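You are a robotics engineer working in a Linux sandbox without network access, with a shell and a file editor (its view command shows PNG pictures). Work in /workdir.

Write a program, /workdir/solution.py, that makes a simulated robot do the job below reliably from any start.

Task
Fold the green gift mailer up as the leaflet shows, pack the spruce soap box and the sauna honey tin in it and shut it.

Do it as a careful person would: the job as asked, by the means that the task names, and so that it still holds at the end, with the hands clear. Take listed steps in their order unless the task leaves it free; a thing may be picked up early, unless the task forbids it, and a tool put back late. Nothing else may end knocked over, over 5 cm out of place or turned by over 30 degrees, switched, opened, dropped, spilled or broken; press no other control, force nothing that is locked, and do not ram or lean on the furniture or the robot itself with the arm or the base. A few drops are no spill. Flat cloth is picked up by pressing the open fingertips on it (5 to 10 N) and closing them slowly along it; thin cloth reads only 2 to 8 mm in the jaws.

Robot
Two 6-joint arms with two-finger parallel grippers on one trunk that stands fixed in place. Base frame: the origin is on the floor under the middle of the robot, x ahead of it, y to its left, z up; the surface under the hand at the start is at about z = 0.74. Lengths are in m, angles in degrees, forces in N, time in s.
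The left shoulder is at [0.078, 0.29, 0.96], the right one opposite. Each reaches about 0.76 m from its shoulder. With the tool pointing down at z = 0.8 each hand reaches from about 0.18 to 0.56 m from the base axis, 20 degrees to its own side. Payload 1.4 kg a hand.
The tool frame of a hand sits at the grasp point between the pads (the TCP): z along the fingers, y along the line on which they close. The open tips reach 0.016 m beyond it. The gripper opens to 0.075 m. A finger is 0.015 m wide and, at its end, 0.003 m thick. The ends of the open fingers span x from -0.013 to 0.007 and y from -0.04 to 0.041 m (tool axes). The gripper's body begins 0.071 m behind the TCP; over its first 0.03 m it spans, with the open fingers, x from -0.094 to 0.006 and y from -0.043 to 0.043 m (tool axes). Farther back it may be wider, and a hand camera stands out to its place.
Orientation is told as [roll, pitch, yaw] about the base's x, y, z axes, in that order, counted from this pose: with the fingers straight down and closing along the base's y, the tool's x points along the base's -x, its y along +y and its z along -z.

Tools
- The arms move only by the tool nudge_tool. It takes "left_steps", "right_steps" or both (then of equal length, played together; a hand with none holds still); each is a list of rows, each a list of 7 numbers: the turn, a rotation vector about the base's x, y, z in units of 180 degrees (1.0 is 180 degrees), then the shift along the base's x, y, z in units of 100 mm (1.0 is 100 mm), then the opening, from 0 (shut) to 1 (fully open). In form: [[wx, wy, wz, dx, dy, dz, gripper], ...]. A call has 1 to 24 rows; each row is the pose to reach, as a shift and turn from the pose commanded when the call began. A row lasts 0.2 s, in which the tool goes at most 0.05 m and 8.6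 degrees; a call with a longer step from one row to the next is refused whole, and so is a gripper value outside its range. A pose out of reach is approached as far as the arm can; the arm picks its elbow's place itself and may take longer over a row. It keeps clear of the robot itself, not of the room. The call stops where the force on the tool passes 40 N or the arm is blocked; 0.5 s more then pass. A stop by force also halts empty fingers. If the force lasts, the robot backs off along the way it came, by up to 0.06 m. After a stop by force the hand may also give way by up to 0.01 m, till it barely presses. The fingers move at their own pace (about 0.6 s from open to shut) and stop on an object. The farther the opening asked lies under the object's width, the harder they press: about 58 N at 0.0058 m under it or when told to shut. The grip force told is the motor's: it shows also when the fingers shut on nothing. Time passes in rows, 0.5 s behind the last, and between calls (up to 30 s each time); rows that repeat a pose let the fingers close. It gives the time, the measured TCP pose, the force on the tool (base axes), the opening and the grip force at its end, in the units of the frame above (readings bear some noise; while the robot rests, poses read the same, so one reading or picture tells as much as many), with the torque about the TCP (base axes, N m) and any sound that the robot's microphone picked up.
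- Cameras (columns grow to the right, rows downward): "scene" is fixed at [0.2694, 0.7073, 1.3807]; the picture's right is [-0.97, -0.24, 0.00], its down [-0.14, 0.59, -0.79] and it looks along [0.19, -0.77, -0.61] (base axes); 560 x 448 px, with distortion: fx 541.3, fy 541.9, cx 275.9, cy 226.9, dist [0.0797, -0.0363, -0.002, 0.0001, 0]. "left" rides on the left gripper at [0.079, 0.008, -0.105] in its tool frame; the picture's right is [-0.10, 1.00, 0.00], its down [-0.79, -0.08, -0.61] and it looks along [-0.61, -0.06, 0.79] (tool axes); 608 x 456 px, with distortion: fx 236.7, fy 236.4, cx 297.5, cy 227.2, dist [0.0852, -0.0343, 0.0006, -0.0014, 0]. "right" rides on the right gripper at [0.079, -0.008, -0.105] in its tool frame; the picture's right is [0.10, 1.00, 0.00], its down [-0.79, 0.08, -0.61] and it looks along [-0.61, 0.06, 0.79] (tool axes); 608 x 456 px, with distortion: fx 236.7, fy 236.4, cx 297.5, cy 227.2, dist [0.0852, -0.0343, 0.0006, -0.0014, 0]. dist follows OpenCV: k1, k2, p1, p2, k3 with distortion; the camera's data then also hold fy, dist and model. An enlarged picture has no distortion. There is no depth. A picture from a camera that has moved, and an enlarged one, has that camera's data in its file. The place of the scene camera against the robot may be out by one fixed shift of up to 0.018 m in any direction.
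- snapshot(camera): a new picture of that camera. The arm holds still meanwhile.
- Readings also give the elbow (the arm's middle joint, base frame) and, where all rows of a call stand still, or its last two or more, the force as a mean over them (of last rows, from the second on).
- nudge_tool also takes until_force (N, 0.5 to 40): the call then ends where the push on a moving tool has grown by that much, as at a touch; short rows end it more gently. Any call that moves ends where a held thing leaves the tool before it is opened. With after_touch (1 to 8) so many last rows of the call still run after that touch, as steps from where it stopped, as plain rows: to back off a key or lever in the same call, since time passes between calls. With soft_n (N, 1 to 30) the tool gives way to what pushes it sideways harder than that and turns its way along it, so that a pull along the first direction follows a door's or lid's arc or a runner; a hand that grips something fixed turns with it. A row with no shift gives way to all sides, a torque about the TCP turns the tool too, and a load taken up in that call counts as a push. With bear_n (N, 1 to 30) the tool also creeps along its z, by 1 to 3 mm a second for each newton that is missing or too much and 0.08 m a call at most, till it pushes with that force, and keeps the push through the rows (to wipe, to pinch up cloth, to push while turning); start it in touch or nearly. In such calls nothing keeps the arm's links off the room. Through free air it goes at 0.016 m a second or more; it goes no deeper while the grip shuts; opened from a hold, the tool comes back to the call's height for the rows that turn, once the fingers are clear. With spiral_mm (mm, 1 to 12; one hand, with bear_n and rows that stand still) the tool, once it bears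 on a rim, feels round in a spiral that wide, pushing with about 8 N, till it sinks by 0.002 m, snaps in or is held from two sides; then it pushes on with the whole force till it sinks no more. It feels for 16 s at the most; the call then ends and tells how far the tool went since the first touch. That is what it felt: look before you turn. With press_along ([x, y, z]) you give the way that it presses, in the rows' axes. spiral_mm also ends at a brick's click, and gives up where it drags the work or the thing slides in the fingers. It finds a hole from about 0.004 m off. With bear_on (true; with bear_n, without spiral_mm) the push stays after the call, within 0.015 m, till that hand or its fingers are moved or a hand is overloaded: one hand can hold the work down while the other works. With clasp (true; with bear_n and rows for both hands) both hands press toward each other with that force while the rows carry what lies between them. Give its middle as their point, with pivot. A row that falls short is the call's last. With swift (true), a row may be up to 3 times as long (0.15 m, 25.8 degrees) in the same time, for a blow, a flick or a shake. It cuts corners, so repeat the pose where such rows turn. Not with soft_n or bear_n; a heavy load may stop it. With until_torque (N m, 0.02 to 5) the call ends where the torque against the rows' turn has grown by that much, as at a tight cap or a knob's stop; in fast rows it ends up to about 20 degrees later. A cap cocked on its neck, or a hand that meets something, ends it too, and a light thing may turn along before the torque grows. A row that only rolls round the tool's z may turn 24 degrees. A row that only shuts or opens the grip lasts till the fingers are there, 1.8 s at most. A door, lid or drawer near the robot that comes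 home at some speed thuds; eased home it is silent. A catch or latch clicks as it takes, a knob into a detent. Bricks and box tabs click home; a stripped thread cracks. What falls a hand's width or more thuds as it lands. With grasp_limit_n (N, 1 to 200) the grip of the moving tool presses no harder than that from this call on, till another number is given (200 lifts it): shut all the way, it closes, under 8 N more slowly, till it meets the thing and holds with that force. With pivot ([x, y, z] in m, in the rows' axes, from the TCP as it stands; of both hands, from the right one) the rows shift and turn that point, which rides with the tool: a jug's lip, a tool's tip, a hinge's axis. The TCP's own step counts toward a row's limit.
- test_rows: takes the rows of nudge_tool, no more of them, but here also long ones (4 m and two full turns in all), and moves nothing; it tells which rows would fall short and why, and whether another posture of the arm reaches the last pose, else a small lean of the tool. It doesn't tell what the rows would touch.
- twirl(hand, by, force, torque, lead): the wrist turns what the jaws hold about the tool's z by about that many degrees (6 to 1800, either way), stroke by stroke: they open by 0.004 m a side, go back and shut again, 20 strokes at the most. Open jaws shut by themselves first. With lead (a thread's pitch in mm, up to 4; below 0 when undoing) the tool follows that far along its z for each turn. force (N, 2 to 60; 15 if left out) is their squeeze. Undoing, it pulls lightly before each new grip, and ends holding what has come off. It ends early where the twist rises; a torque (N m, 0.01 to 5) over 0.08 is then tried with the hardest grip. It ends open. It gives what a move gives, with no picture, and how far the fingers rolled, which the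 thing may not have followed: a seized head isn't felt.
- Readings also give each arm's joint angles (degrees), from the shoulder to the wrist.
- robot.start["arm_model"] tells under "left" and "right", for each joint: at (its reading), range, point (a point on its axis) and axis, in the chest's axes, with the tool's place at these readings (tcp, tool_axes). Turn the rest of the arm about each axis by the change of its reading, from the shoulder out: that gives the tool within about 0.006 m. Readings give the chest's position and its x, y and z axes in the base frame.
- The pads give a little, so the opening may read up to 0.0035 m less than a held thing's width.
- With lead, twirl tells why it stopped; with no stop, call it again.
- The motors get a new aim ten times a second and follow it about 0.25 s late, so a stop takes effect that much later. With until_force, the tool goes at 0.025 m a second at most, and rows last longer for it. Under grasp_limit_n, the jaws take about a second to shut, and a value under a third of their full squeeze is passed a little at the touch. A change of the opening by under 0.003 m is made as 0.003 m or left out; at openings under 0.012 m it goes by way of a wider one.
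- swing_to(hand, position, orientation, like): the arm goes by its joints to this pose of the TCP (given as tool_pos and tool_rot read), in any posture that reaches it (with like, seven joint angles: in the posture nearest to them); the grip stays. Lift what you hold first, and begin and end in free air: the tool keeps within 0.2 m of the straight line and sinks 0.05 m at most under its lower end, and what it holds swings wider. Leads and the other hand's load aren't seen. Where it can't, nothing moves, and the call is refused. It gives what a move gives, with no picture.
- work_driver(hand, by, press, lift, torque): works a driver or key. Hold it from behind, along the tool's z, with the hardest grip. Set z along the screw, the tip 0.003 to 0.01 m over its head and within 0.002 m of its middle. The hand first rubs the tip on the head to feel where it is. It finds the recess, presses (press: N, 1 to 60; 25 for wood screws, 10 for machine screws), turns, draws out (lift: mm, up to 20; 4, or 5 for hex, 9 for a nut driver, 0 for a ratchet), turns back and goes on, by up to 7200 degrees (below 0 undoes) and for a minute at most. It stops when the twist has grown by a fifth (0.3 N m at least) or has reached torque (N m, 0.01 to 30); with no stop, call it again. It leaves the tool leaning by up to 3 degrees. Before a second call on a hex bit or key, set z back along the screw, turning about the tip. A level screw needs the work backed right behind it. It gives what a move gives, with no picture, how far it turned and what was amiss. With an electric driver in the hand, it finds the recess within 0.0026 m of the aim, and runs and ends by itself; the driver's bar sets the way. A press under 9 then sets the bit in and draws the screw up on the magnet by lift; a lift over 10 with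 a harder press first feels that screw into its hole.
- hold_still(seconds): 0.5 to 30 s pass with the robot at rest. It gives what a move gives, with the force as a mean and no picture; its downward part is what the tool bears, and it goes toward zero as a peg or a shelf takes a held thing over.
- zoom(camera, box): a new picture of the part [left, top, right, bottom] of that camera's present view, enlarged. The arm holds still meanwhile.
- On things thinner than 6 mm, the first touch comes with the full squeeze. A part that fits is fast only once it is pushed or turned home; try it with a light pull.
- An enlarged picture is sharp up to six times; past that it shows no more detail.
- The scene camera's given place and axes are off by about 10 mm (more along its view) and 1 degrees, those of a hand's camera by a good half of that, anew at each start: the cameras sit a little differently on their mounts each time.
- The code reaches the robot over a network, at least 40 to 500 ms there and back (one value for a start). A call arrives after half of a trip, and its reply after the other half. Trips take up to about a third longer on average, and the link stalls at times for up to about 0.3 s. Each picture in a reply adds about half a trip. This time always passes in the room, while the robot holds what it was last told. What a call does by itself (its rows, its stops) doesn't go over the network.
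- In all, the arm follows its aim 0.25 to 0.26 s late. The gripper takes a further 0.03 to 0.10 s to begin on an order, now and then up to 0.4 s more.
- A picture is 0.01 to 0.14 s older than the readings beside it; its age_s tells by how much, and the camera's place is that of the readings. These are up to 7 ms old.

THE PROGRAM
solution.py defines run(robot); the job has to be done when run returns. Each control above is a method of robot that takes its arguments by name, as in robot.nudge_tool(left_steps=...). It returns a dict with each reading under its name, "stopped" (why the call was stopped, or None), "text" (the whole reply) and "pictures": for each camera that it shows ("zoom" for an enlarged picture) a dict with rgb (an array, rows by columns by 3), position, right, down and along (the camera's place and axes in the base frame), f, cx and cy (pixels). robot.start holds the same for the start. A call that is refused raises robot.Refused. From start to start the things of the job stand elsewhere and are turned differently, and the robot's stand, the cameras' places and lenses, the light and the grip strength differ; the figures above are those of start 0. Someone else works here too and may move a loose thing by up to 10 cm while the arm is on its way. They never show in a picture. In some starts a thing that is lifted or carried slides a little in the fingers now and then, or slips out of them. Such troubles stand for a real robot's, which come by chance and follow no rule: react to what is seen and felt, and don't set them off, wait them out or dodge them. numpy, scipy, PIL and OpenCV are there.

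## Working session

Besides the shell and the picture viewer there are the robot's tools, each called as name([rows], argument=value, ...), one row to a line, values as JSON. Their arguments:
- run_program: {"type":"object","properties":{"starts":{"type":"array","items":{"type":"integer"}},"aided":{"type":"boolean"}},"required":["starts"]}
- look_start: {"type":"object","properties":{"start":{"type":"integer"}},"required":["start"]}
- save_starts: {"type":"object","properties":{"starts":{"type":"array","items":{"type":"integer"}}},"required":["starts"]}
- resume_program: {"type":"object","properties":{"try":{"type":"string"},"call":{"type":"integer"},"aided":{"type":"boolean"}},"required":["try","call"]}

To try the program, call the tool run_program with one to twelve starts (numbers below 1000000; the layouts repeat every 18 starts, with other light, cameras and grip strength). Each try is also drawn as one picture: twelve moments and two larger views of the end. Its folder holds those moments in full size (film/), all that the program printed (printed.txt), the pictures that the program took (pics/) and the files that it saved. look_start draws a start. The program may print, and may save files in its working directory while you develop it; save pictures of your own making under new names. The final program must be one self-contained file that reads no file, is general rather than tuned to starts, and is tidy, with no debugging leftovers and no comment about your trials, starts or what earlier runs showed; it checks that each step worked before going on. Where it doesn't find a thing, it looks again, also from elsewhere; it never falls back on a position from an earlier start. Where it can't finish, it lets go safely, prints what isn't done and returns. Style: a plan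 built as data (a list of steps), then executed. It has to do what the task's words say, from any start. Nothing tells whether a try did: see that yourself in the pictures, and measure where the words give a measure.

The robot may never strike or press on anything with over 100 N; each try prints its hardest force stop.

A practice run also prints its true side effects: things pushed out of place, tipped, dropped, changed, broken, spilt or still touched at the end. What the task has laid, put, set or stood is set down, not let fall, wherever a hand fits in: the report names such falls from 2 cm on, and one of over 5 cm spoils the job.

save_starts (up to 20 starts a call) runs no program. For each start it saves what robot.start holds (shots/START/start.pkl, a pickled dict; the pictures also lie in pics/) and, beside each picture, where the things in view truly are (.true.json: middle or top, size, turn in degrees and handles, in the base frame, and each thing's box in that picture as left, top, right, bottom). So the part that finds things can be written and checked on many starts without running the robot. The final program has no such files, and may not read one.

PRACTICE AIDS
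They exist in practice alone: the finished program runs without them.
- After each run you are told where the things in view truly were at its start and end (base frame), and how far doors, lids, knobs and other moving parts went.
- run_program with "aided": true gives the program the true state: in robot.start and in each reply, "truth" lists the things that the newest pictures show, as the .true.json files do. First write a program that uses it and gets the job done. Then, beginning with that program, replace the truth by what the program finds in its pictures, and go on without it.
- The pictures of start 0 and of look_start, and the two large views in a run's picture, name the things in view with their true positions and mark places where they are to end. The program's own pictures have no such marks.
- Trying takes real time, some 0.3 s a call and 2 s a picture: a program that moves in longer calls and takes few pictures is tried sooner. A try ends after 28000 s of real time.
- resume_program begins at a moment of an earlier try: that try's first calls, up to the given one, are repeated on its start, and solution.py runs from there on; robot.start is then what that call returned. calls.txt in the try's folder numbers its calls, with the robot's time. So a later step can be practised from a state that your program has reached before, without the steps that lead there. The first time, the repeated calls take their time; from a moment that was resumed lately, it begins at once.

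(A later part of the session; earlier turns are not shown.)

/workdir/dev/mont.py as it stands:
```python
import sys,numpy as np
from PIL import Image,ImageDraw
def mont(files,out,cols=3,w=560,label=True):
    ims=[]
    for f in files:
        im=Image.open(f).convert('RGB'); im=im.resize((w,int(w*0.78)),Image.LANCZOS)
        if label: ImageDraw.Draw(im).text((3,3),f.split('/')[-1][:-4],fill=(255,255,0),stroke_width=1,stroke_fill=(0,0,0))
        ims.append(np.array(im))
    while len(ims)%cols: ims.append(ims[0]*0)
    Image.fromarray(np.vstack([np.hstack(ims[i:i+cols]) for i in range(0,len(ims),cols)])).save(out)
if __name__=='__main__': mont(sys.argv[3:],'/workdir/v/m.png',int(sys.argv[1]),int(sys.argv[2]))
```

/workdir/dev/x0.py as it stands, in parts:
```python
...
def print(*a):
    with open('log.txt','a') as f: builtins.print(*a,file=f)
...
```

```bash
cd /workdir/dev; cat src/c_see.py src/d_track.py; cat dry.py chk.py; cat s4.py
```

```text
# ---------------------------------------------------------------- seeing
def sample(image, pixels):
    """Values of an image at pixel positions of any shape; nan outside."""
    flat = np.asarray(pixels, np.float32).reshape(-1, 2)
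    rows = np.pad(flat, ((0, -len(flat) % 512 + 512), (0, 0))).reshape(-1, 512, 2)
    values = cv2.remap(image, rows, None, cv2.INTER_LINEAR, borderValue=(np.nan,) * 4)
    return values.reshape(-1, *image.shape[2:])[:len(flat)].reshape(np.shape(pixels)[:-1] + image.shape[2:])


class View:
    """One picture, with its lens and the camera's place as it was told."""

    def __init__(self, picture):
        self.rgb = np.asarray(picture['rgb'], np.float32)
        self.size = self.rgb.shape[:2]
        self.focal = vec(picture['f'], picture.get('fy') or picture['f'])
        self.centre = vec(picture['cx'], picture['cy'])
        self.dist = np.zeros(5) if picture.get('dist') is None else np.array(picture['dist'], float)
        axes = np.column_stack([picture['right'], picture['down'], picture['along']])
        self.camera = Frame(Rotation.from_matrix(axes).as_matrix(), 1000 * np.array(picture['position']))
        r, g, b = cv2.split(cv2.GaussianBlur(self.rgb, (0, 0), 0.7))
        self.bright = np.maximum(np.maximum(r, g), b)
        self.green = g - r
        self.greenness = np.minimum(g - r, 3 * (g - b)) / (g + r + 25)

    def project(self, points):
        """Pixels of points that are given in the camera's axes."""
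        z = np.maximum(points[..., 2], 5.0)
        x, y = np.clip(points[..., 0] / z, -4, 4), np.clip(points[..., 1] / z, -4, 4)
        k1, k2, p1, p2, k3 = self.dist
        r2 = np.minimum(x * x + y * y, 2.6)
        scale = 1 + r2 * (k1 + r2 * (k2 + r2 * k3))
        bent = np.stack([x * scale + 2 * p1 * x * y + p2 * (r2 + 2 * x * x),
                         y * scale + 2 * p2 * x * y + p1 * (r2 + 2 * y * y)], -1)
        return bent * self.focal + self.centre


def rim_samples(spacing=5.0):
    """Points along every panel's outline, with the outline's direction and the panel's number."""
    points, ways, owners = [], [], []
    for number, (_, _, _, outline) in enumerate(PANELS.values()):
        corners = np.column_stack([outline, np.zeros(len(outline))])
        for a, b in zip(corners, np.roll(corners, -1, 0)):
            count = int(np.linalg.norm(b - a) / spacing)
            points += [a + (b - a) * (k + 0.5) / count for k in range(count)]
            ways += [unit(b - a)] * count
            owners += [number] * count
    return np.array(points), np.array(ways), np.array(owners)


RIM, RIM_WAY, RIM_PANEL = rim_samples()


def placed(points, owners, angles):
    frames = folded(angles).values()
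    R, t = np.array([f.R for f in frames]), np.array([f.t for f in frames])
    return np.einsum('nij,nj->ni', R[owners], points) + t[owners]


def silhouette(view, seen, angles, scale=1.0):
    """Mask of the mailer, whose axes are seen (a frame) from the camera."""
    mask = np.zeros([round(n * scale) for n in view.size], np.uint8)
    for face in (0, CARD):
        pixels = view.project(seen(placed(RIM + face * UP, RIM_PANEL, angles)))
        pixels = np.round(16 * ((pixels + 0.5) * scale - 0.5)).astype(np.int32)
        for number in range(len(PANELS)):
            cv2.fillPoly(mask, [pixels[RIM_PANEL == number]], 1, shift=4)
    return mask


def match_rim(view, seen, angles, reach):
    """Finds, across the mailer's expected silhouette and within a reach in pixels, where green ends.
    Gives points of the flat blank, their panels, the pixels found, the normals there, and how
    many points of the silhouette were not hidden."""
    mask = silhouette(view, seen, angles).astype(np.float32)
    faces = [seen(placed(RIM + face * UP, RIM_PANEL, angles)) for face in (0, CARD)]
    low, high = view.project(faces[0]), view.project(faces[1])
    way = view.project(seen(placed(RIM + RIM_WAY, RIM_PANEL, angles))) - low
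    normal = way[:, ::-1] * (1, -1) / (np.linalg.norm(way, axis=1, keepdims=True) + 1e-9)
    index, normal = np.tile(np.arange(len(RIM)), 2), np.vstack([normal, -normal])
    upper = np.sum((high - low)[index] * normal, 1) > 0
    pixel = np.where(upper[:, None], high[index], low[index])
    free = sample(mask, pixel[:, None] + normal[:, None] * vec(2.5, 5)[:, None]).max(1) < 0.3
    keep = free & (faces[0][index, 2] > 30)
    index, normal, upper, pixel = index[keep], normal[keep], upper[keep], pixel[keep]

    offsets = np.arange(-reach - 3, reach + 3.1, 0.5)
    lines = pixel[:, None] + normal[:, None] * offsets[:, None]
    green, greenness, bright = (sample(image, lines) for image in (view.green, view.greenness, view.bright))
    drop = green[:, 4:-8] - green[:, 8:-4]
    edge = (greenness[:, :-12] > 0.13) & (greenness[:, 12:] < 0.05) & (bright[:, 12:] > 70) & (drop > 8)
    score = np.where(edge, drop * (1 - 0.5 * (offsets[6:-6] / reach) ** 2), 0)
    best, rows = np.clip(score.argmax(1), 1, score.shape[1] - 2), np.arange(len(index))
    before, peak, after = (drop[rows, best + k] for k in (-1, 0, 1))
    found = (score.max(1) > 0) & np.isfinite(before + after)
    shift = offsets[6:-6][best] + 0.25 * np.clip((after - before) / np.maximum(2 * peak - before - after, 1e-3), -2, 2)
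    points = RIM[index] + CARD * upper[:, None] * UP
    middle = len(offsets) // 2
    in_view = np.minimum(bright[:, middle + 6], np.where(greenness[:, middle - 6] > 0.13, 255, bright[:, middle - 6]))
    return (points[found], RIM_PANEL[index][found], (pixel + normal * shift[:, None])[found], normal[found],
            np.sum(in_view > 70))


def finger_apex(view, expected, inward):
    """The pixel where a dark finger ends, near an expected one, or None."""
    x, y = np.round(expected).astype(int) - (45, 45)
    patch = cv2.resize(view.rgb[y:y + 105, x:x + 90].max(2), None, fx=4, fy=4, interpolation=cv2.INTER_CUBIC)
    dark, around, apex = np.percentile(patch[-60:], 10), patch[:120], None
    for share in (10, 30):
        level = min((dark + np.percentile(around, share)) / 2, dark + 70)
        labels = cv2.connectedComponents((patch < level).astype(np.uint8))[1]
        below = np.bincount(labels[-8:].ravel())[1:]
        if level < dark + 12 or not below.any():
            return None
        rows, columns = np.nonzero(labels == below.argmax() + 1)
        height = 0.3 * inward * columns - rows
        top = height > height.max() - 4
        apex = vec(columns[top].mean(), rows[top].mean())
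        if apex[1] < 24 or not 24 < apex[0] < 336:
            return None
        around = patch[int(apex[1]) - 20:int(apex[1]) - 8, int(apex[0]) - 20:int(apex[0]) + 20]
    return (apex + 0.5) / 4 - 0.5 + (x, y)


def mount_error(view, mount, opening):
    """How the camera truly sits against its told mount (shift and roll), from the two fingertips; or None."""
    tips = np.array([(6.3, side * (opening / 2 + 0.7), 15.3) for side in (-1, 1)])
    found = [finger_apex(view, view.project(mount.inv(tip)), -np.sign(tip[1])) for tip in tips]
    if any(pixel is None for pixel in found):
        return None
    error = least_squares(lambda x: (view.project(remounted(mount, x).inv(tips)) - found).ravel(), np.zeros(4)).x
    return error if np.abs(error[:3]).max() < 20 and abs(error[3]) < 2.5 else None


def remounted(mount, error):
    return Frame(mount.R @ turn(UP, error[3]), mount.t + error[:3])


# ---------------------------------------------------------------- knowing where the hands and the mailer are
ARM_DOUBT = vec(1, 1.8, 1.8, 2.5, 2, 4, 0.5, 0.5, 0.8, 0.8, 1.5)     # joint zeros, tool tilt, tool shift
LOOK_DOUBT = vec(1.6, 1.6, 1.3, 0.35, 0.35, 0.3)                     # what these leave unexplained
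ARM_PART = {LEFT: slice(0, 11), RIGHT: slice(11, 22)}
MAILER_PART = slice(22, 25)
TIP = vec(0, 0, 16)


def sag(hand, q):
    tool, points, axes = arm_at(hand, q)
    masses = ((0.8, tool((-30, 0, -100)), 6), (0.5, points[4], 4), (1.0, points[2:4].mean(0), 3),
              (1.2, points[1:3].mean(0), 2))
    return SAG * sum(-9.81e-3 * m * np.cross(axes, c - points)[:, 2] * (np.arange(6) < n) for m, c, n in masses)


def nudged(tool, by):
    """A tool frame shifted, and turned about its tip."""
    R = turn(by[3:]) @ tool.R
    return Frame(R, tool(TIP) + by[:3] - R @ TIP)


def true_tool(hand, q, errors, rest):
    """Where the tool is at the joint angles q (with their sag), given the arm's errors."""
    return nudged(arm_at(hand, q + errors[:6])[0] @ Frame(turn(vec(*errors[6:8], 0)), errors[8:]), rest)


class Tracker(Arms):
    """Arms that learn their own errors, the mailer's place and its creases from the hands' pictures."""

    def __init__(self, robot):
        super().__init__(robot)
        self.state = np.zeros(25)
        self.doubt = np.diag(np.r_[ARM_DOUBT, ARM_DOUBT, 0, 0, 0] ** 2)
        self.rest = {h: np.zeros(6) for h in NAME}
        self.mount = {h: self.read(h).inv @ View(robot.start['pictures'][NAME[h]]).camera for h in NAME}
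        self.mount_errors = {h: [] for h in NAME}
        self.angles = {}

    def as_true(self, hand, tool):
        q = joints(hand, tool)
        if q is None:
            return tool
        return true_tool(hand, q + sag(hand, q), self.state[ARM_PART[hand]], self.rest[hand])

    def as_read(self, hand, tool):
        errors = self.state[ARM_PART[hand]]
        q = joints(hand, nudged(tool, -self.rest[hand]) @ Frame(turn(vec(*errors[6:8], 0)), errors[8:]).inv)
        return tool if q is None else arm_at(hand, q - errors[:6] - sag(hand, q))[0]

    def picture(self, hand):
        """A new view from a hand, with the joint angles at which it was taken."""
        view = View(self.robot.snapshot(camera=NAME[hand])['pictures'][NAME[hand]])
        view.hand = hand
        view.q = joints(hand, view.camera @ self.mount[hand].inv)
        if view.q is None:
            raise Trouble(f'the {NAME[hand]} arm is stretched too far to tell where it looks')
        view.q = view.q + sag(hand, view.q)
        if self.width(hand) > 55:
            error = mount_error(view, self.mount[hand], self.width(hand))
            self.mount_errors[hand] += [] if error is None else [error]
        return view

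    def eye(self, view, state=None, rest=None):
        """Where the camera of a view truly was."""
        hand, errors = view.hand, self.mount_errors[view.hand]
        mount = remounted(self.mount[hand], np.median(errors, 0)) if errors else self.mount[hand]
        state, rest = self.state if state is None else state, self.rest[hand] if rest is None else rest
        return true_tool(hand, view.q, state[ARM_PART[hand]], rest) @ mount

    def fit(self, view, place, angles, loose, moved):
        """Fits the mailer's rim in a view, beginning at a place and crease angles. loose tells how unsure
        the angles are and moved how unsure the place is. Gives the share of the rim that fits, and the result."""
        prior = np.r_[self.state[:22], place, np.zeros(6), [angles.get(name, 0.0) for name in loose]]
        doubt = np.diag(np.r_[np.zeros(22), moved, moved, moved / 2, LOOK_DOUBT, list(loose.values())] ** 2)
        doubt[:25, :25] += self.doubt
        root = np.linalg.inv(np.linalg.cholesky(doubt))

        def unpack(x):
            return self.eye(view, x, x[25:31]).inv @ on_table(*x[MAILER_PART]), {**angles, **dict(zip(loose, x[31:]))}

        used = np.r_[ARM_PART[view.hand], 22:len(prior)]
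        x, information = prior.copy(), root.T @ root
        for reach in (28, 20, 14, 9, 6, 4, 3):
            seen, now = unpack(x)
            points, owners, pixels, normals, tried = match_rim(view, seen, now, reach)
            if len(points) < 25:
                return 0.0, None
            shape = placed(points, owners, now)

            def misses(seen, shape):
                return np.sum((view.project(seen(shape)) - pixels) * normals, 1)

            base, slopes = misses(seen, shape), np.zeros((len(points), len(x)))
            for k in used:
                other, bent = unpack(x + 0.05 * (np.arange(len(x)) == k))
                slopes[:, k] = (misses(other, placed(points, owners, bent) if k > 30 else shape) - base) / 0.05
            change = np.zeros(len(x))
            for _ in range(6):
                weights = 1 / (1 + ((base + slopes @ change) / (reach / 4)) ** 2) / max(1.5, reach / 2) ** 2
                information = root.T @ root + slopes.T @ (slopes * weights[:, None])
                change = np.linalg.solve(information, root.T @ root @ (prior - x) - slopes.T @ (weights * base))
            x += change
        share = np.sum(np.abs(base + slopes @ change) < 1.5) / max(tried, 40)
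        return share, (x, np.linalg.inv(information), unpack(x)[1])

    def accept(self, view, result):
        x, doubt, self.angles = result
        self.state, self.doubt, self.rest[view.hand] = x[:25], doubt[:25, :25], x[25:31]
        self.work = on_table(*x[MAILER_PART])

    def search(self, view, seeds, angles):
        """The place at which the mailer covers the green of a view best."""
        eye, scale = self.eye(view).inv, 0.2
        vote = np.where(view.greenness > 0.13, 1, np.where(view.bright > 70, -1, 0)).astype(np.float32)
        vote = cv2.resize(vote, [round(n * scale) for n in view.size[::-1]], interpolation=cv2.INTER_AREA)
        outlines = [frame(np.column_stack([PANELS[name][3], np.zeros(len(PANELS[name][3]))]))
                    for name, frame in folded(angles).items()]
        corners, cuts = np.vstack(outlines), np.cumsum([len(o) for o in outlines])[:-1]

        def cover(place):
            pixels = np.round(16 * scale * view.project((eye @ on_table(*place))(corners))).astype(np.int32)
            mask = np.zeros(vote.shape, np.uint8)
            for polygon in np.split(pixels, cuts):
                cv2.fillPoly(mask, [polygon], 1, shift=4)
            return float(np.sum(vote * mask))

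        def climb(place, steps):
            best = cover(place)
            for step in steps:
                for _ in range(6):
                    tries = [place + way * step * vec(1, 1, 0.4) for way in np.vstack([np.eye(3), -np.eye(3)])]
                    scores = [cover(p) for p in tries]
                    if max(scores) <= best:
                        break
                    best, place = max(scores), tries[int(np.argmax(scores))]
            return best, tuple(place)

        rough = sorted((climb(np.asarray(seed, float), (40, 20)) for seed in seeds), reverse=True)
        return np.array(max(climb(np.array(place), (10, 5, 2.5)) for _, place in rough[:3])[1])

    def look(self, hand, moved=3.0, **loose):
        """Takes a picture and brings the mailer's place up to date, and the angles of the creases named
        (with how unsure each is). Tells whether the mailer was found."""
        view, place = self.picture(hand), self.state[MAILER_PART]
        loose = {name.replace('_', ' '): doubt for name, doubt in loose.items()}
        share, result = self.fit(view, place, self.angles, loose, moved) if moved < 50 else (0.0, None)
        if share < 0.7:
            turns = range(-30, 31, 30) if moved < 150 else range(-180, 180, 30)
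            seeds = [place + (dx, dy, a) for dx, dy in ((0, 0), (70, 0), (-70, 0), (0, 70), (0, -70)) for a in turns]
            again = self.fit(view, self.search(view, seeds, self.angles), self.angles, loose, 25.0)
            share, result = again if again[0] > share + 0.05 else (share, result)
        self.share = share
        if share > 0.5:
            self.accept(view, result)
        return share > 0.5
"""dry run: python3 dry.py x y yaw  -> clearances per nudge call"""
import sys,builtins,traceback
src=open('/workdir/solution.py').read(); exec(open('/workdir/dev/chk.py').read()); S={}; exec(src,S)
S['print']=lambda *a:None
S['Dev'].shot=lambda *a,**k:None; S['Dev'].scene=lambda *a:None
def _init(self,robot):
    S['Arms'].__init__(self,robot); self.state=np.zeros(25); self.state[22:]=robot.m; self.work=S['on_table'](*robot.m); self.angles={}; self.share=1; self.rest={h:np.zeros(6) for h in NAME}
Tk=S['Tracker']; Tk.__init__=_init; Tk.as_true=Tk.as_read=lambda s,h,t:t; Tk.look=lambda *a,**k:True; S['Dev'].look=Tk.look
_ld=S['loaded']; S['loaded']=lambda h,t,at,F:(FJ.append(joint_room(h,_ld(h,t,at,F))),t)[1]; FJ=[]
class Fake:
    Refused=Exception
    def __init__(s,x,y,yaw):
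        s.T={1:Frame(attitude(180),(300,145,973)),-1:Frame(attitude(180),(320,-95,953))}; s.g={1:75,-1:75}; s.t=0; s.m=(x,y,yaw); s.start=s.rd(); s.seen={}
    def rd(s):
        r={'text':'','stopped':None,'clock':s.t,'truth':[{'name':'green gift mailer','centre':[s.m[0]/1000,s.m[1]/1000,.741],'yaw':s.m[2]-90,'tilt':0}],'dry':1}
        for h,n in NAME.items():
            r[n+'_tool_pos']=s.T[h].t/1000; r[n+'_tool_rot']=Rotation.from_matrix(s.T[h].R@np.diag([-1.,1,-1])).as_euler('xyz',degrees=True)
            r[n+'_grip_width']=s.g[h]/1000; r[n+'_grip_force']=99; r[n+'_ft_force']=np.array([0,0,9.])
        return r
    def nudge_tool(s,**kw):
        T0=dict(s.T); os=[]; fr=[f for f in traceback.extract_stack() if f.filename=='<string>' and f.name not in('play','move','go','<genexpr>','travel','f','stages','run')]
        f=sys._getframe()
        while f.f_code.co_name!='move': f=f.f_back
        A=f.f_locals['self']; M=Frame(A.work.R,A.work.t)
        for i in range(len(kw.get('left_steps') or kw.get('right_steps'))):
            for h,n in NAME.items():
                if n+'_steps' in kw: r=np.array(kw[n+'_steps'][i]); s.T[h]=Frame(turn(r[:3],180)@T0[h].R,T0[h].t+100*r[3:6]); s.g[h]=75*r[6]
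            o=check(M,(M.inv@s.T[1],s.g[1]),(M.inv@s.T[-1],s.g[-1]),getattr(A,'expect',A.angles),getattr(A,'touch',())); s.t+=.2
            if FJ: o['jload']=min(FJ); FJ.clear()
            os.append(o)
        s.t+=.7; key='>'.join(f'{f.name}:{f.lineno}' for f in fr[-2:]); s.seen[key]=worst(os+[s.seen.get(key,{})])
        return s.rd()
R=Fake(*map(float,sys.argv[1:4])); S['run'](R); lim=float(sys.argv[4]) if len(sys.argv)>4 else 0
for k,o in R.seen.items():
    b=' '.join(f'{n}={v:.0f}' for n,v in o.items() if v<NEED[n[0]]+lim)
    if b: print(k,b)
print('time',round(R.t))
exec(open('/workdir/dev/src/a_geo.py').read())
from scipy.spatial import cKDTree
np.set_printoptions(precision=1,suppress=True,linewidth=200)
GX=np.load('/workdir/dev/guard_x.npy').reshape(-1,7); LK=[0,1,1,1,2,2,3]
def segd(a0,a1,b0,b1):
    d1=a1-a0; d2=b1-b0; r=a0-b0
    a=(d1*d1).sum(-1)+1e-12; e=(d2*d2).sum(-1)+1e-12; f=(d2*r).sum(-1); c=(d1*r).sum(-1); b=(d1*d2).sum(-1)
    s=np.clip((b*f-c*e)/(a*e-b*b+1e-14),0,1); t=np.clip((b*s+f)/e,0,1); s=np.clip((b*t-c)/a,0,1)
    return np.linalg.norm(r+d1*s[...,None]-d2*t[...,None],axis=-1)
def caps(h,T):
    q=joints(h,T)
    if q is None: return None
    _,P,A=arm_at(h,q); n=A[1]; d3=unit(P[3]-P[2]); d4=unit(P[4]-P[3]); x0=-h*A[4]; R=T.R; z=R[:,2]
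    F=np.array([(P[3],np.cross(n,d3),h*n,d3),(P[4],x0,h*n,d4),(P[4],x0,h*np.cross(z,x0),z),(T.t,R[:,0],h*R[:,1],z)])[LK]
    a=F[:,0]+np.einsum('kij,ki->kj',F[:,1:],GX[:,:3]); b=F[:,0]+np.einsum('kij,ki->kj',F[:,1:],GX[:,3:6])
    return np.vstack([a,P[2]]),np.vstack([b,P[3]]),np.r_[GX[:,6],33]
def guard(c1,c2): return (segd(c1[0][:,None],c1[1][:,None],c2[0][None],c2[1][None])-c1[2][:,None]-c2[2][None]).min()
_c={}
def cloud(g,h=1):
    g=round(g/2)*2
    if (g,h) in _c: return _c[g,h]
    P=[]
    for z in (16,12,8,2,-4,-10,-18,-26,-35,-44,-55):
        xl=np.interp(-z,[-16,8,28,43,53],[-8,-27,-45,-64,-95]); t=np.interp(-z,[-16,8,55],[3,7,25])
        for x in np.linspace(xl,7,2+int((7-xl)/14)):
            for y in (g/2,g/2+t): P+=[(x,y,z),(x,-y,z)]
    w=max(41,g/2+25)
    for z in (-71,-92):
        for x in np.linspace(-94,6,7):
            for y in np.linspace(-41,41,6): P.append((x,y,z))
    for x in np.linspace(-94,6,7): P+=[(x,w,-70),(x,-w,-70)]
    for z in range(-105,-196,-18):
        for a in range(0,360,36): P.append((-43.7+30*cos(a),30*sin(a),z))
    for x in range(-10,80,12): P+=[(x,8*h+d,-120+e) for d in(-7,7) for e in(-7,7)]
    P+=[(88+a,8*h+b,-116+c) for a in(-14,14) for b in(-14,14) for c in(-14,14)]
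    _c[g,h]=np.array(P,float); return _c[g,h]
def platform(P,c):
    f=lambda X:np.linalg.norm(np.maximum(np.stack([X[:,0]-134,X[:,2]-844],-1),0),axis=-1)
    return min(f(P).min()-28,(np.minimum(f(c[0]),f(c[1]))-c[2])[1:6].min()-25)
POLY={k:np.array(v[3],float) for k,v in PANELS.items()}
def paneld(Q,poly):
    a=poly; d=np.roll(poly,-1,0)-a; r=Q[:,None,:2]-a; t=np.clip((r*d).sum(-1)/(d*d).sum(-1),0,1); e=np.linalg.norm(r-t[...,None]*d,axis=-1).min(1)
    y=r[...,1]; cr=((y>0)!=(y-d[:,1]>0))&(r[...,0]<y*d[:,0]/np.where(d[:,1]==0,1e-9,d[:,1])); ins=cr.sum(1)%2==1
    return np.hypot(np.where(ins,0,e),Q[:,2]-1.5)-1.5
def card(Pm,Pt,fr,touch=()):
    """min distance hand cloud (mailer frame) to panels; touched panels count only for points >30 mm behind the tip"""
    o={}; far=Pt[:,2]<-14
    for k,F in fr.items():
        Q=F.inv(Pm[far] if k in touch or abs(F.R[2,2]-1)<1e-3 else Pm); o[k]=paneld(Q,POLY[k]).min()
    o['table']=Pm[far,2].min(); k=min(o,key=o.get); return o[k],k
def tool(P,R,g=0,finger=None,x=0):
    tp=vec(x,0 if finger is None else np.sign(R[:,1]@finger)*g/2,16); return Frame(R,np.asarray(P,float)-R@tp),g
def check(M,L=None,Rr=None,ang=None,touch=()):
    """L,Rr: (Frame in mailer axes,g)"""
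    o={}; cs={}; Ps={}; fr=folded(ang) if ang is not None else None
    if fr and 'root' in ang: fr={k:fr[ang['root']].inv@v for k,v in fr.items()}
    for h,t in ((1,L),(-1,Rr)):
        if t is None: continue
        n='LR'[h<0]; T=M@t[0]; o['j'+n]=joint_room(h,T); c=caps(h,T)
        if c is None: continue
        cs[h]=c; Pt=cloud(t[1],h); Ps[h]=T(Pt); o['p'+n]=platform(Ps[h],c)
        if fr: d,k=card(t[0](Pt),Pt,fr,touch); o[f'c{n}:{k}']=d
    if len(cs)==2: o['guard']=guard(cs[1],cs[-1]); o['hh']=cKDTree(Ps[1]).query(Ps[-1])[0].min()-3
    return o
NEED={'j':6,'p':15,'c':10,'g':22,'h':18}
def slack(o): return min((v-NEED[k[0]])*(2 if k[0]=='j' else 1) for k,v in o.items())
def fmt(o): return ' '.join(f'{k}={v:.0f}' for k,v in o.items() if v<NEED[k[0]]+25)
def worst(os):
    w={}
    for o in os:
        for k,v in o.items(): w[k]=min(v,w.get(k,1e9))
    return w
def pol(H,n,a,r): return np.array(H,float)+(-np.array(n,float)*cos(a)+UP*sin(a))*r
def search(f,bounds,n=250,seed=0,it=250):
    rng=np.random.default_rng(seed); lo,hi=np.array(bounds,float).T; sc=lambda x:slack(f(*x))
    X=lo+(hi-lo)*rng.random((n,len(lo))); S=[sc(x) for x in X]; x=X[np.argmax(S)]; s=max(S)
    for i in range(it):
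        y=np.clip(x+(hi-lo)*rng.normal(0,0.15*(1-i/it)+0.01,len(lo))*(rng.random(len(lo))<0.6),lo,hi); t=sc(y)
        if t>=s: x,s=y,t
    return x.round(),round(s),fmt(f(*x))
def htool(P,A,g):
    low=min((A@vec(x,y*(g/2+3),0))[2] for x in(-8,7) for y in(-1,1)); return tool(np.array(P)-low*UP,A,g)
def att(s,c,*le): return attitude(s*c,*[(s*a,b) for a,b in le])
def two(M,s,work,hold,ang,touch=()): return check(M,*((work,hold) if s>0 else (hold,work)),ang,touch)
exec(open('chk.py').read())
def wallpt(s,O,psi,r,u=0,off=0):
    n=-s*V; k=pol((u,s*88.2,1.5),n,O,61.1); k=pol(k,n,(O+psi)/2,6.7); return pol(pol(k,n,psi,r),n,psi-90,off)
M=on_table(362,-135,-17)
for s in (1,-1):
    N=NAME[s]; o=NAME[-s]
    def f(uh,vh,ch,ah,th,u,lu):
        H=htool((uh,-s*vh,3),att(-s,ch,(ah,th)),0); os=[]
        base={'front':82,'back':80,'lid':3,f'{o} front ear':70 if s>0 else 90,f'{o} back ear':70 if s>0 else 90}
        if s<0: base.update({o+' outer':90,o+' top':90,o+' inner':90})
        for O,psi,g,t in [(45,120,75,12),(62,160,75,10),(75,190,75,8),(86,230,46,0),(90,270,10,0)]:
            os.append(two(M,s,tool(wallpt(s,O,psi,48,u),att(s,180,(90,t),(180,lu)),g,-s*V),H,base))
        return worst(os)
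    print(N,search(f,[(-25,25),(30,65),(90,200),(60,200),(0,35),(-20,5),(5,30)],n=80,it=300))
```

```bash
cd /workdir; ls runs | tail -8; cat runs/035_start13/log.txt | tail -60 | cut -c1-220; ls runs/035_start13; ls start0/pics; cat shots/13/pics/000_scene.true.json | head -c 3000
```

```text
029_start13
030_start13
031_start13
032_start13
033_start13
033_start2
034_start13
035_start13
   look11 r 0.91 d4,-4,0 F=87 B=78 L=1 | B=79 F=84 rbe=-11 rfe=-36
hold r -2,-34,4 e-2,-4,-1 F1,-1,24 g50/0.0 | B=79 F=84 rbe=-11 rfe=-36
   look12 l 0.94 d3,3,-1 F=88 B=77 lfe=-35 | B=79 F=84 lfe=-36 rbe=-11 rfe=-36
at l -104,119,10 e-5,1,-0 F0,0,1 g0/40.7 | B=79 F=84 lfe=-36 rbe=-11 rfe=-36
E l -26,59,11 e-3,-3,1 F4,-0,-2 g0/41.3 | B=78 F=81 lbe=-11 lfe=147 rbe=-11 rfe=-36
out l -41,174,91 e1,-0,-1 F0,-1,-1 g0/40.5 | B=78 F=80 lfe=75 rbe=-11 rfe=-36
   look13 l 0.86 d-1,-3,1 F=88 B=79 lbe=-11 | B=78 F=80 lbe=-11 rbe=-11 rfe=-36
at l 106,119,25 e-3,1,-1 F-4,1,1 g0/40.9 | B=78 F=80 lbe=-11 rbe=-11 rfe=-36
E l 25,61,29 e0,-2,3 F-4,2,2 g0/40.2 | B=70 F=80 lbe=125 lfe=75 rbe=-11 rfe=-36
out l 11,181,93 e2,1,-1 F3,-2,-2 g0/40.3 | B=69 F=80 lbe=62 lfe=75 rbe=-11 rfe=-36
== ckpt earsL call 73 t=99.4
hold l -3,32,2 e-3,2,-3 F-2,1,20 g50/0.1 | B=69 F=80 lbe=62 lfe=75
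   look15 r 0.71 d1,0,-1 F=88 B=70 rfe=-34 | B=69 F=80 lbe=62 lfe=75 rfe=-36
at r -112,-117,11 e-13,1,1 F1,0,2 g0/45.9 | B=69 F=80 lbe=62 lfe=75 rfe=-36
E r -29,-58,12 e-5,4,2 F3,0,-2 g0/45.8 | B=69 F=80 lbe=62 lfe=75 rbe=-11 rfe=148
out r -38,-175,93 e4,-1,1 F-0,1,-2 g0/45.7 | B=69 F=80 lbe=62 lfe=75 rfe=74
   look16 r 0.78 d-1,0,1 F=88 B=69 rbe=-11 | B=69 F=80 lbe=62 lfe=75 rbe=-11 rfe=74
at r 104,-117,27 e-5,1,1 F-3,0,0 g0/46.0 | B=69 F=80 lbe=62 lfe=75 rbe=-11 rfe=74
E r 27,-62,28 e2,1,2 F-1,-2,2 g0/46.1 | B=69 F=80 lbe=62 lfe=75 rbe=126 rfe=74
out r 15,-182,94 e6,-1,1 F1,1,-3 g0/46.2 | B=69 F=80 lbe=62 lfe=75 rbe=63 rfe=74
== ckpt earsR call 93 t=130.4
   look17 r 0.67 d-1,-2,-2 | B=69 F=80 lfe=75 rbe=63 rfe=74
hold r -5,-50,3 e-5,-3,-4 F-2,-2,23 g0/46.2 | B=69 F=80 lfe=75 rbe=63 rfe=74
   look18 l 0.92 d6,-0,1 | B=69 F=80 lbe=62 lfe=75 rbe=63 rfe=74
catch l -1,208,0 e-1,-5,3 F-3,9,4 g41/3.7 | B=69 F=80 lbe=62 lfe=75 rbe=63 rfe=74
a14 l -1,208,16 e-1,-4,2 F3,7,-1 g41/3.4 | B=69 F=80 lbe=62 lfe=75 li=4 lo=2 lt=4 rbe=63 rfe=74
a35 l -1,200,36 e-1,-3,2 F2,6,-0 g40/3.5 | B=69 F=80 lbe=62 lfe=75 li=18 lt=16 rbe=63 rfe=74
back l -0,231,11 e-0,1,-1 F4,-1,1 g40/0.1 | B=69 F=80 lbe=62 lfe=75 li=3 rbe=63 rfe=74
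   look19 l 0.98 d-0,2,-1 lt=7 lo=-2 | B=69 F=80 lbe=62 lfe=75 li=3 rbe=63 rfe=74
catch l 0,209,-1 e0,-4,2 F-4,10,3 g41/3.7 | B=69 F=80 lbe=62 lfe=75 li=3 rbe=63 rfe=74
a19 l 1,207,16 e1,-3,2 F2,8,-1 g41/3.2 | B=69 F=80 lbe=62 lfe=75 li=10 lt=8 rbe=63 rfe=74
a35 l 0,199,32 e0,-2,3 F1,6,0 g40/2.7 | B=69 F=80 lbe=62 lfe=75 li=20 lt=16 rbe=63 rfe=74
back l -0,231,7 e-0,1,1 F2,-0,-0 g40/0.1 | B=69 F=80 lbe=62 lfe=75 li=6 lt=4 rbe=63 rfe=74
   look20 l 0.92 d-0,0,0 lt=13 lo=-2 | B=69 F=80 lbe=62 lfe=75 li=6 lt=4 rbe=63 rfe=74
catch l -2,208,-1 e-2,-2,2 F-2,7,5 g40/2.7 | B=69 F=80 lbe=62 lfe=75 li=7 lt=4 rbe=63 rfe=74
a25 l -1,204,16 e-1,-2,3 F0,5,0 g40/2.2 | B=69 F=80 lbe=62 lfe=75 li=15 lt=11 rbe=63 rfe=74
a61 l -2,179,43 e-2,0,2 F-1,2,-0 g40/1.5 | B=69 F=80 lbe=62 lfe=75 li=38 lo=4 lt=19 rbe=63 rfe=74
a70 l -2,170,46 e-2,-0,1 F-2,4,1 g40/0.6 | B=69 F=80 lbe=62 lfe=75 li=49 lo=4 lt=19 rbe=63 rfe=74
back l 1,225,12 e1,1,0 F2,0,-0 g40/0.0 | B=69 F=80 lbe=62 lfe=75 li=21 lt=6 rbe=63 rfe=74
   look21 l 0.93 d-0,1,0 lt=30 lo=-3 | B=69 F=80 lbe=62 lfe=75 li=21 lt=6 rbe=63 rfe=74
catch l 1,190,11 e1,-13,3 F1,2,2 g40/1.0 | B=69 F=80 lbe=62 lfe=75 li=33 lt=11 rbe=63 rfe=74
a42 l -0,182,24 e-0,-12,3 F1,1,-2 g40/0.1 | B=69 F=80 lbe=62 lfe=75 li=33 lo=8 lt=12 rbe=63 rfe=74
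a78 l -1,158,42 e-1,-3,2 F-3,4,1 g40/1.6 | B=69 F=80 lbe=62 lfe=75 li=46 lo=14 lt=18 rbe=63 rfe=74
a105 l -1,133,42 e-1,2,2 F-5,6,1 g40/1.8 | B=69 F=80 lbe=62 lfe=75 li=93 lo=17 lt=27 rbe=63 rfe=74
back l -1,217,15 e-1,2,-2 F5,-1,-1 g40/0.1 | B=69 F=80 lbe=62 lfe=75 li=34 lt=7 rbe=63 rfe=74
== ckpt side1 call 132 t=178.3
at l -19,211,32 e-4,0,-1 F0,0,2 g75/0.0 | B=69 F=80 li=34 lt=7 rbe=63 rfe=74
r60 l -14,177,55 e1,-6,4 F1,1,-1 g75/0.0 | B=69 F=80 lbe=62 lfe=75 li=59 lo=2 lt=12 rbe=63 rfe=74
r95 l -14,146,73 e1,-5,2 F1,0,-2 g74/0.0 | B=69 F=80 lbe=62 lfe=75 li=72 lo=14 lt=17 rbe=63 rfe=74
r130 l -16,104,85 e-1,-5,-0 F-4,1,0 g75/0.0 | B=69 F=80 lbe=62 lfe=75 li=45 lt=8 rbe=63 rfe=74
r160 l -19,70,78 e-4,-2,-2 F-3,1,1 g75/0.0 | B=69 F=80 lbe=62 lfe=75 li=45 lt=8 rbe=63 rfe=74
r190 l -22,59,54 e-7,6,-5 F-4,2,1 g75/0.0 | B=69 F=80 lbe=62 lfe=75 li=45 lt=8 rbe=63 rfe=74
r210 l -18,57,39 e-3,8,-4 F-3,3,1 g62/0.1 | B=69 F=80 lbe=62 lfe=75 li=45 lt=8 rbe=63 rfe=74
r230 l -18,64,27 e-3,9,-2 F-2,2,1 g46/0.0 | B=69 F=80 lbe=62 lfe=75 li=45 lt=8 rbe=63 rfe=74
r250 l -15,74,17 e0,10,-2 F-1,0,3 g26/0.1 | B=69 F=80 lbe=62 lfe=75 li=45 lt=8 rbe=63 rfe=74
squeeze l -15,85,16 e-0,0,0 F3,-2,0 g2/59.6 | B=69 F=80 lbe=62 lfe=90 li=45 lt=8 rbe=63 rfe=74
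[]
open l -15,84,16 e0,-1,0 F-1,1,-1 g35/0.2 | B=69 F=80 lbe=62 lfe=75 li=45 lt=8 rbe=63 rfe=74
up l -12,82,105 e3,-3,-1 F0,-0,-2 g35/0.1 | B=69 F=80 lbe=62 lfe=75 li=45 rbe=63 rfe=74
== ckpt roll call 145 t=192.1
a5.pkl
a5.png
a7.pkl
a7.png
calls.txt
ck_earsL.pkl
ck_earsR.pkl
ck_roll.pkl
ck_side1.pkl
film
film.png
log.txt
look11.pkl
look12.pkl
look13.pkl
look14.pkl
look15.pkl
look16.pkl
look17.pkl
look18.pkl
look19.pkl
look20.pkl
look21.pkl
pics
printed.txt
solution.py
000_left.json
000_left.png
000_right.json
000_right.png
000_scene.json
000_scene.png
{"time_s": 0.0, "things": [{"name": "green gift mailer", "centre": [0.351, -0.133, 0.741], "size": [0.176, 0.108, 0.003], "yaw": -106.0, "tilt": 0, "foot_top_z": [0.74, 0.743], "box": [239, 298, 306, 376]}, {"name": "spruce soap box", "centre": [0.27, 0.183, 0.753], "size": [0.08, 0.05, 0.019], "yaw": -91.0, "tilt": 0, "foot_top_z": [0.744, 0.763], "box": [178, 224, 207, 254]}, {"name": "green gift mailer inside", "top": [0.355, -0.134, 0.743], "size": [0.132, 0.081], "yaw": -106.0}, {"name": "sauna honey tin", "centre": [0.363, 0.175, 0.753], "size": [0.054, 0.054, 0.018], "yaw": -101.0, "tilt": 0, "foot_top_z": [0.744, 0.762], "box": [222, 224, 243, 243]}, {"name": "green gift mailer front wall", "centre": [0.27, -0.11, 0.741], "moves": "turns", "axis": [0.27, 0.96, 0.0], "pivot": [0.299, -0.118, 0.741], "now": 0.0, "shut_open": [90.0, 0.0], "box": [202, 301, 241, 377]}, {"name": "green gift mailer left front ear", "centre": [0.3, -0.006, 0.741], "handles": [[0.309, 0.011, 0.741]], "moves": "turns", "axis": [0.96, -0.27, 0.0], "pivot": [0.292, -0.028, 0.741], "now": -0.0, "shut_open": [90.0, 0.0], "box": [210, 284, 239, 302]}, {"name": "green gift mailer left outer wall", "centre": [0.383, -0.018, 0.741], "moves": "turns",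 "axis": [0.96, -0.27, 0.0], "pivot": [0.375, -0.048, 0.741], "now": -0.0, "shut_open": [90.0, 0.0], "box": [240, 277, 297, 300]}, {"name": "green gift mailer back wall", "centre": [0.432, -0.156, 0.741], "moves": "turns", "axis": [-0.27, -0.96, 0.0], "pivot": [0.403, -0.147, 0.741], "now": -0.0, "shut_open": [90.0, 0.0], "box": [297, 298, 343, 372]}, {"name": "green gift mailer right front ear", "centre": [0.241, -0.215, 0.741], "handles": [[0.24, -0.234, 0.741]], "moves": "turns", "axis": [-0.96, 0.27, 0.0], "pivot": [0.246, -0.191, 0.741], "now": -0.0, "shut_open": [90.0, 0.0], "box": [203, 374, 238, 403]}, {"name": "green gift mailer right outer wall", "centre": [0.318, -0.247, 0.741], "moves": "turns", "axis": [-0.96, 0.27, 0.0], "pivot": [0.327, -0.218, 0.741], "now": -0.0, "shut_open": [90.0, 0.0], "box": [238, 373, 311, 410]}, {"name": "green gift mailer left wall top", "centre": [0.392, 0.014, 0.741], "moves": "turns", "axis": [0.96, -0.27, 0.0], "pivot": [0.391, 0.011, 0.741], "now": 0.0, "shut_open": [90.0, 0.0], "box": [242, 276, 293, 280]}, {"name": "green gift mailer left back ear", "centre": [0.46, -0.051, 0.741], "handles": [[0.461, -0.032, 0.741]], "moves": "turns", "axis": [0.96, -0.27, 0.0], "pivot": [0.456, -0.074, 0.741], "now": 0.0, "shut_open": [90.0, 0.0], "box": [297, 281, 327, 300]}, {"name": "small order tray", "centre": [0.315, 0.179, 0.745], "size": [0.13, 0.22, 0.011], "yaw": -95.0, "tilt": 0, "foot_top_z": [0.74, 0.751], "box": [162, 218, 266, 264]}, {"name": "green gift mailer right wall top", "centre": [0.309, -0.28, 0.741], "moves": "turns", "axis": [-0.96, 0.27, 0.0], "pivot": [0.31, -0.277, 0.741], "now": 0.0, "shut_open": [90.0, 0.0], "box": [241, 406, 309, 413]}, {"name": "green gift maile
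```

```bash
cd /workdir; python3 dev/mont.py 2 700 runs/035_start13/a5.png runs/035_start13/a7.png shots/13/pics/000_scene.png runs/035_start13/film.png; python3 - <<'P'
import json
d=json.load(open('shots/13/pics/000_scene.true.json'))
for t in d['things']: print(t['name'],{k:v for k,v in t.items() if k in('shut_open','handles','size')})
P
tail -20 runs/035_start13/printed.txt
```

```text
green gift mailer {'size': [0.176, 0.108, 0.003]}
spruce soap box {'size': [0.08, 0.05, 0.019]}
green gift mailer inside {'size': [0.132, 0.081]}
sauna honey tin {'size': [0.054, 0.054, 0.018]}
green gift mailer front wall {'shut_open': [90.0, 0.0]}
green gift mailer left front ear {'handles': [[0.309, 0.011, 0.741]], 'shut_open': [90.0, 0.0]}
green gift mailer left outer wall {'shut_open': [90.0, 0.0]}
green gift mailer back wall {'shut_open': [90.0, 0.0]}
green gift mailer right front ear {'handles': [[0.24, -0.234, 0.741]], 'shut_open': [90.0, 0.0]}
green gift mailer right outer wall {'shut_open': [90.0, 0.0]}
green gift mailer left wall top {'shut_open': [90.0, 0.0]}
green gift mailer left back ear {'handles': [[0.461, -0.032, 0.741]], 'shut_open': [90.0, 0.0]}
small order tray {'size': [0.13, 0.22, 0.011]}
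green gift mailer right wall top {'shut_open': [90.0, 0.0]}
green gift mailer right back ear {'handles': [[0.393, -0.276, 0.741]], 'shut_open': [90.0, 0.0]}
green gift mailer left inner wall {'handles': [[0.407, 0.068, 0.741]], 'shut_open': [90.0, 0.0]}
```

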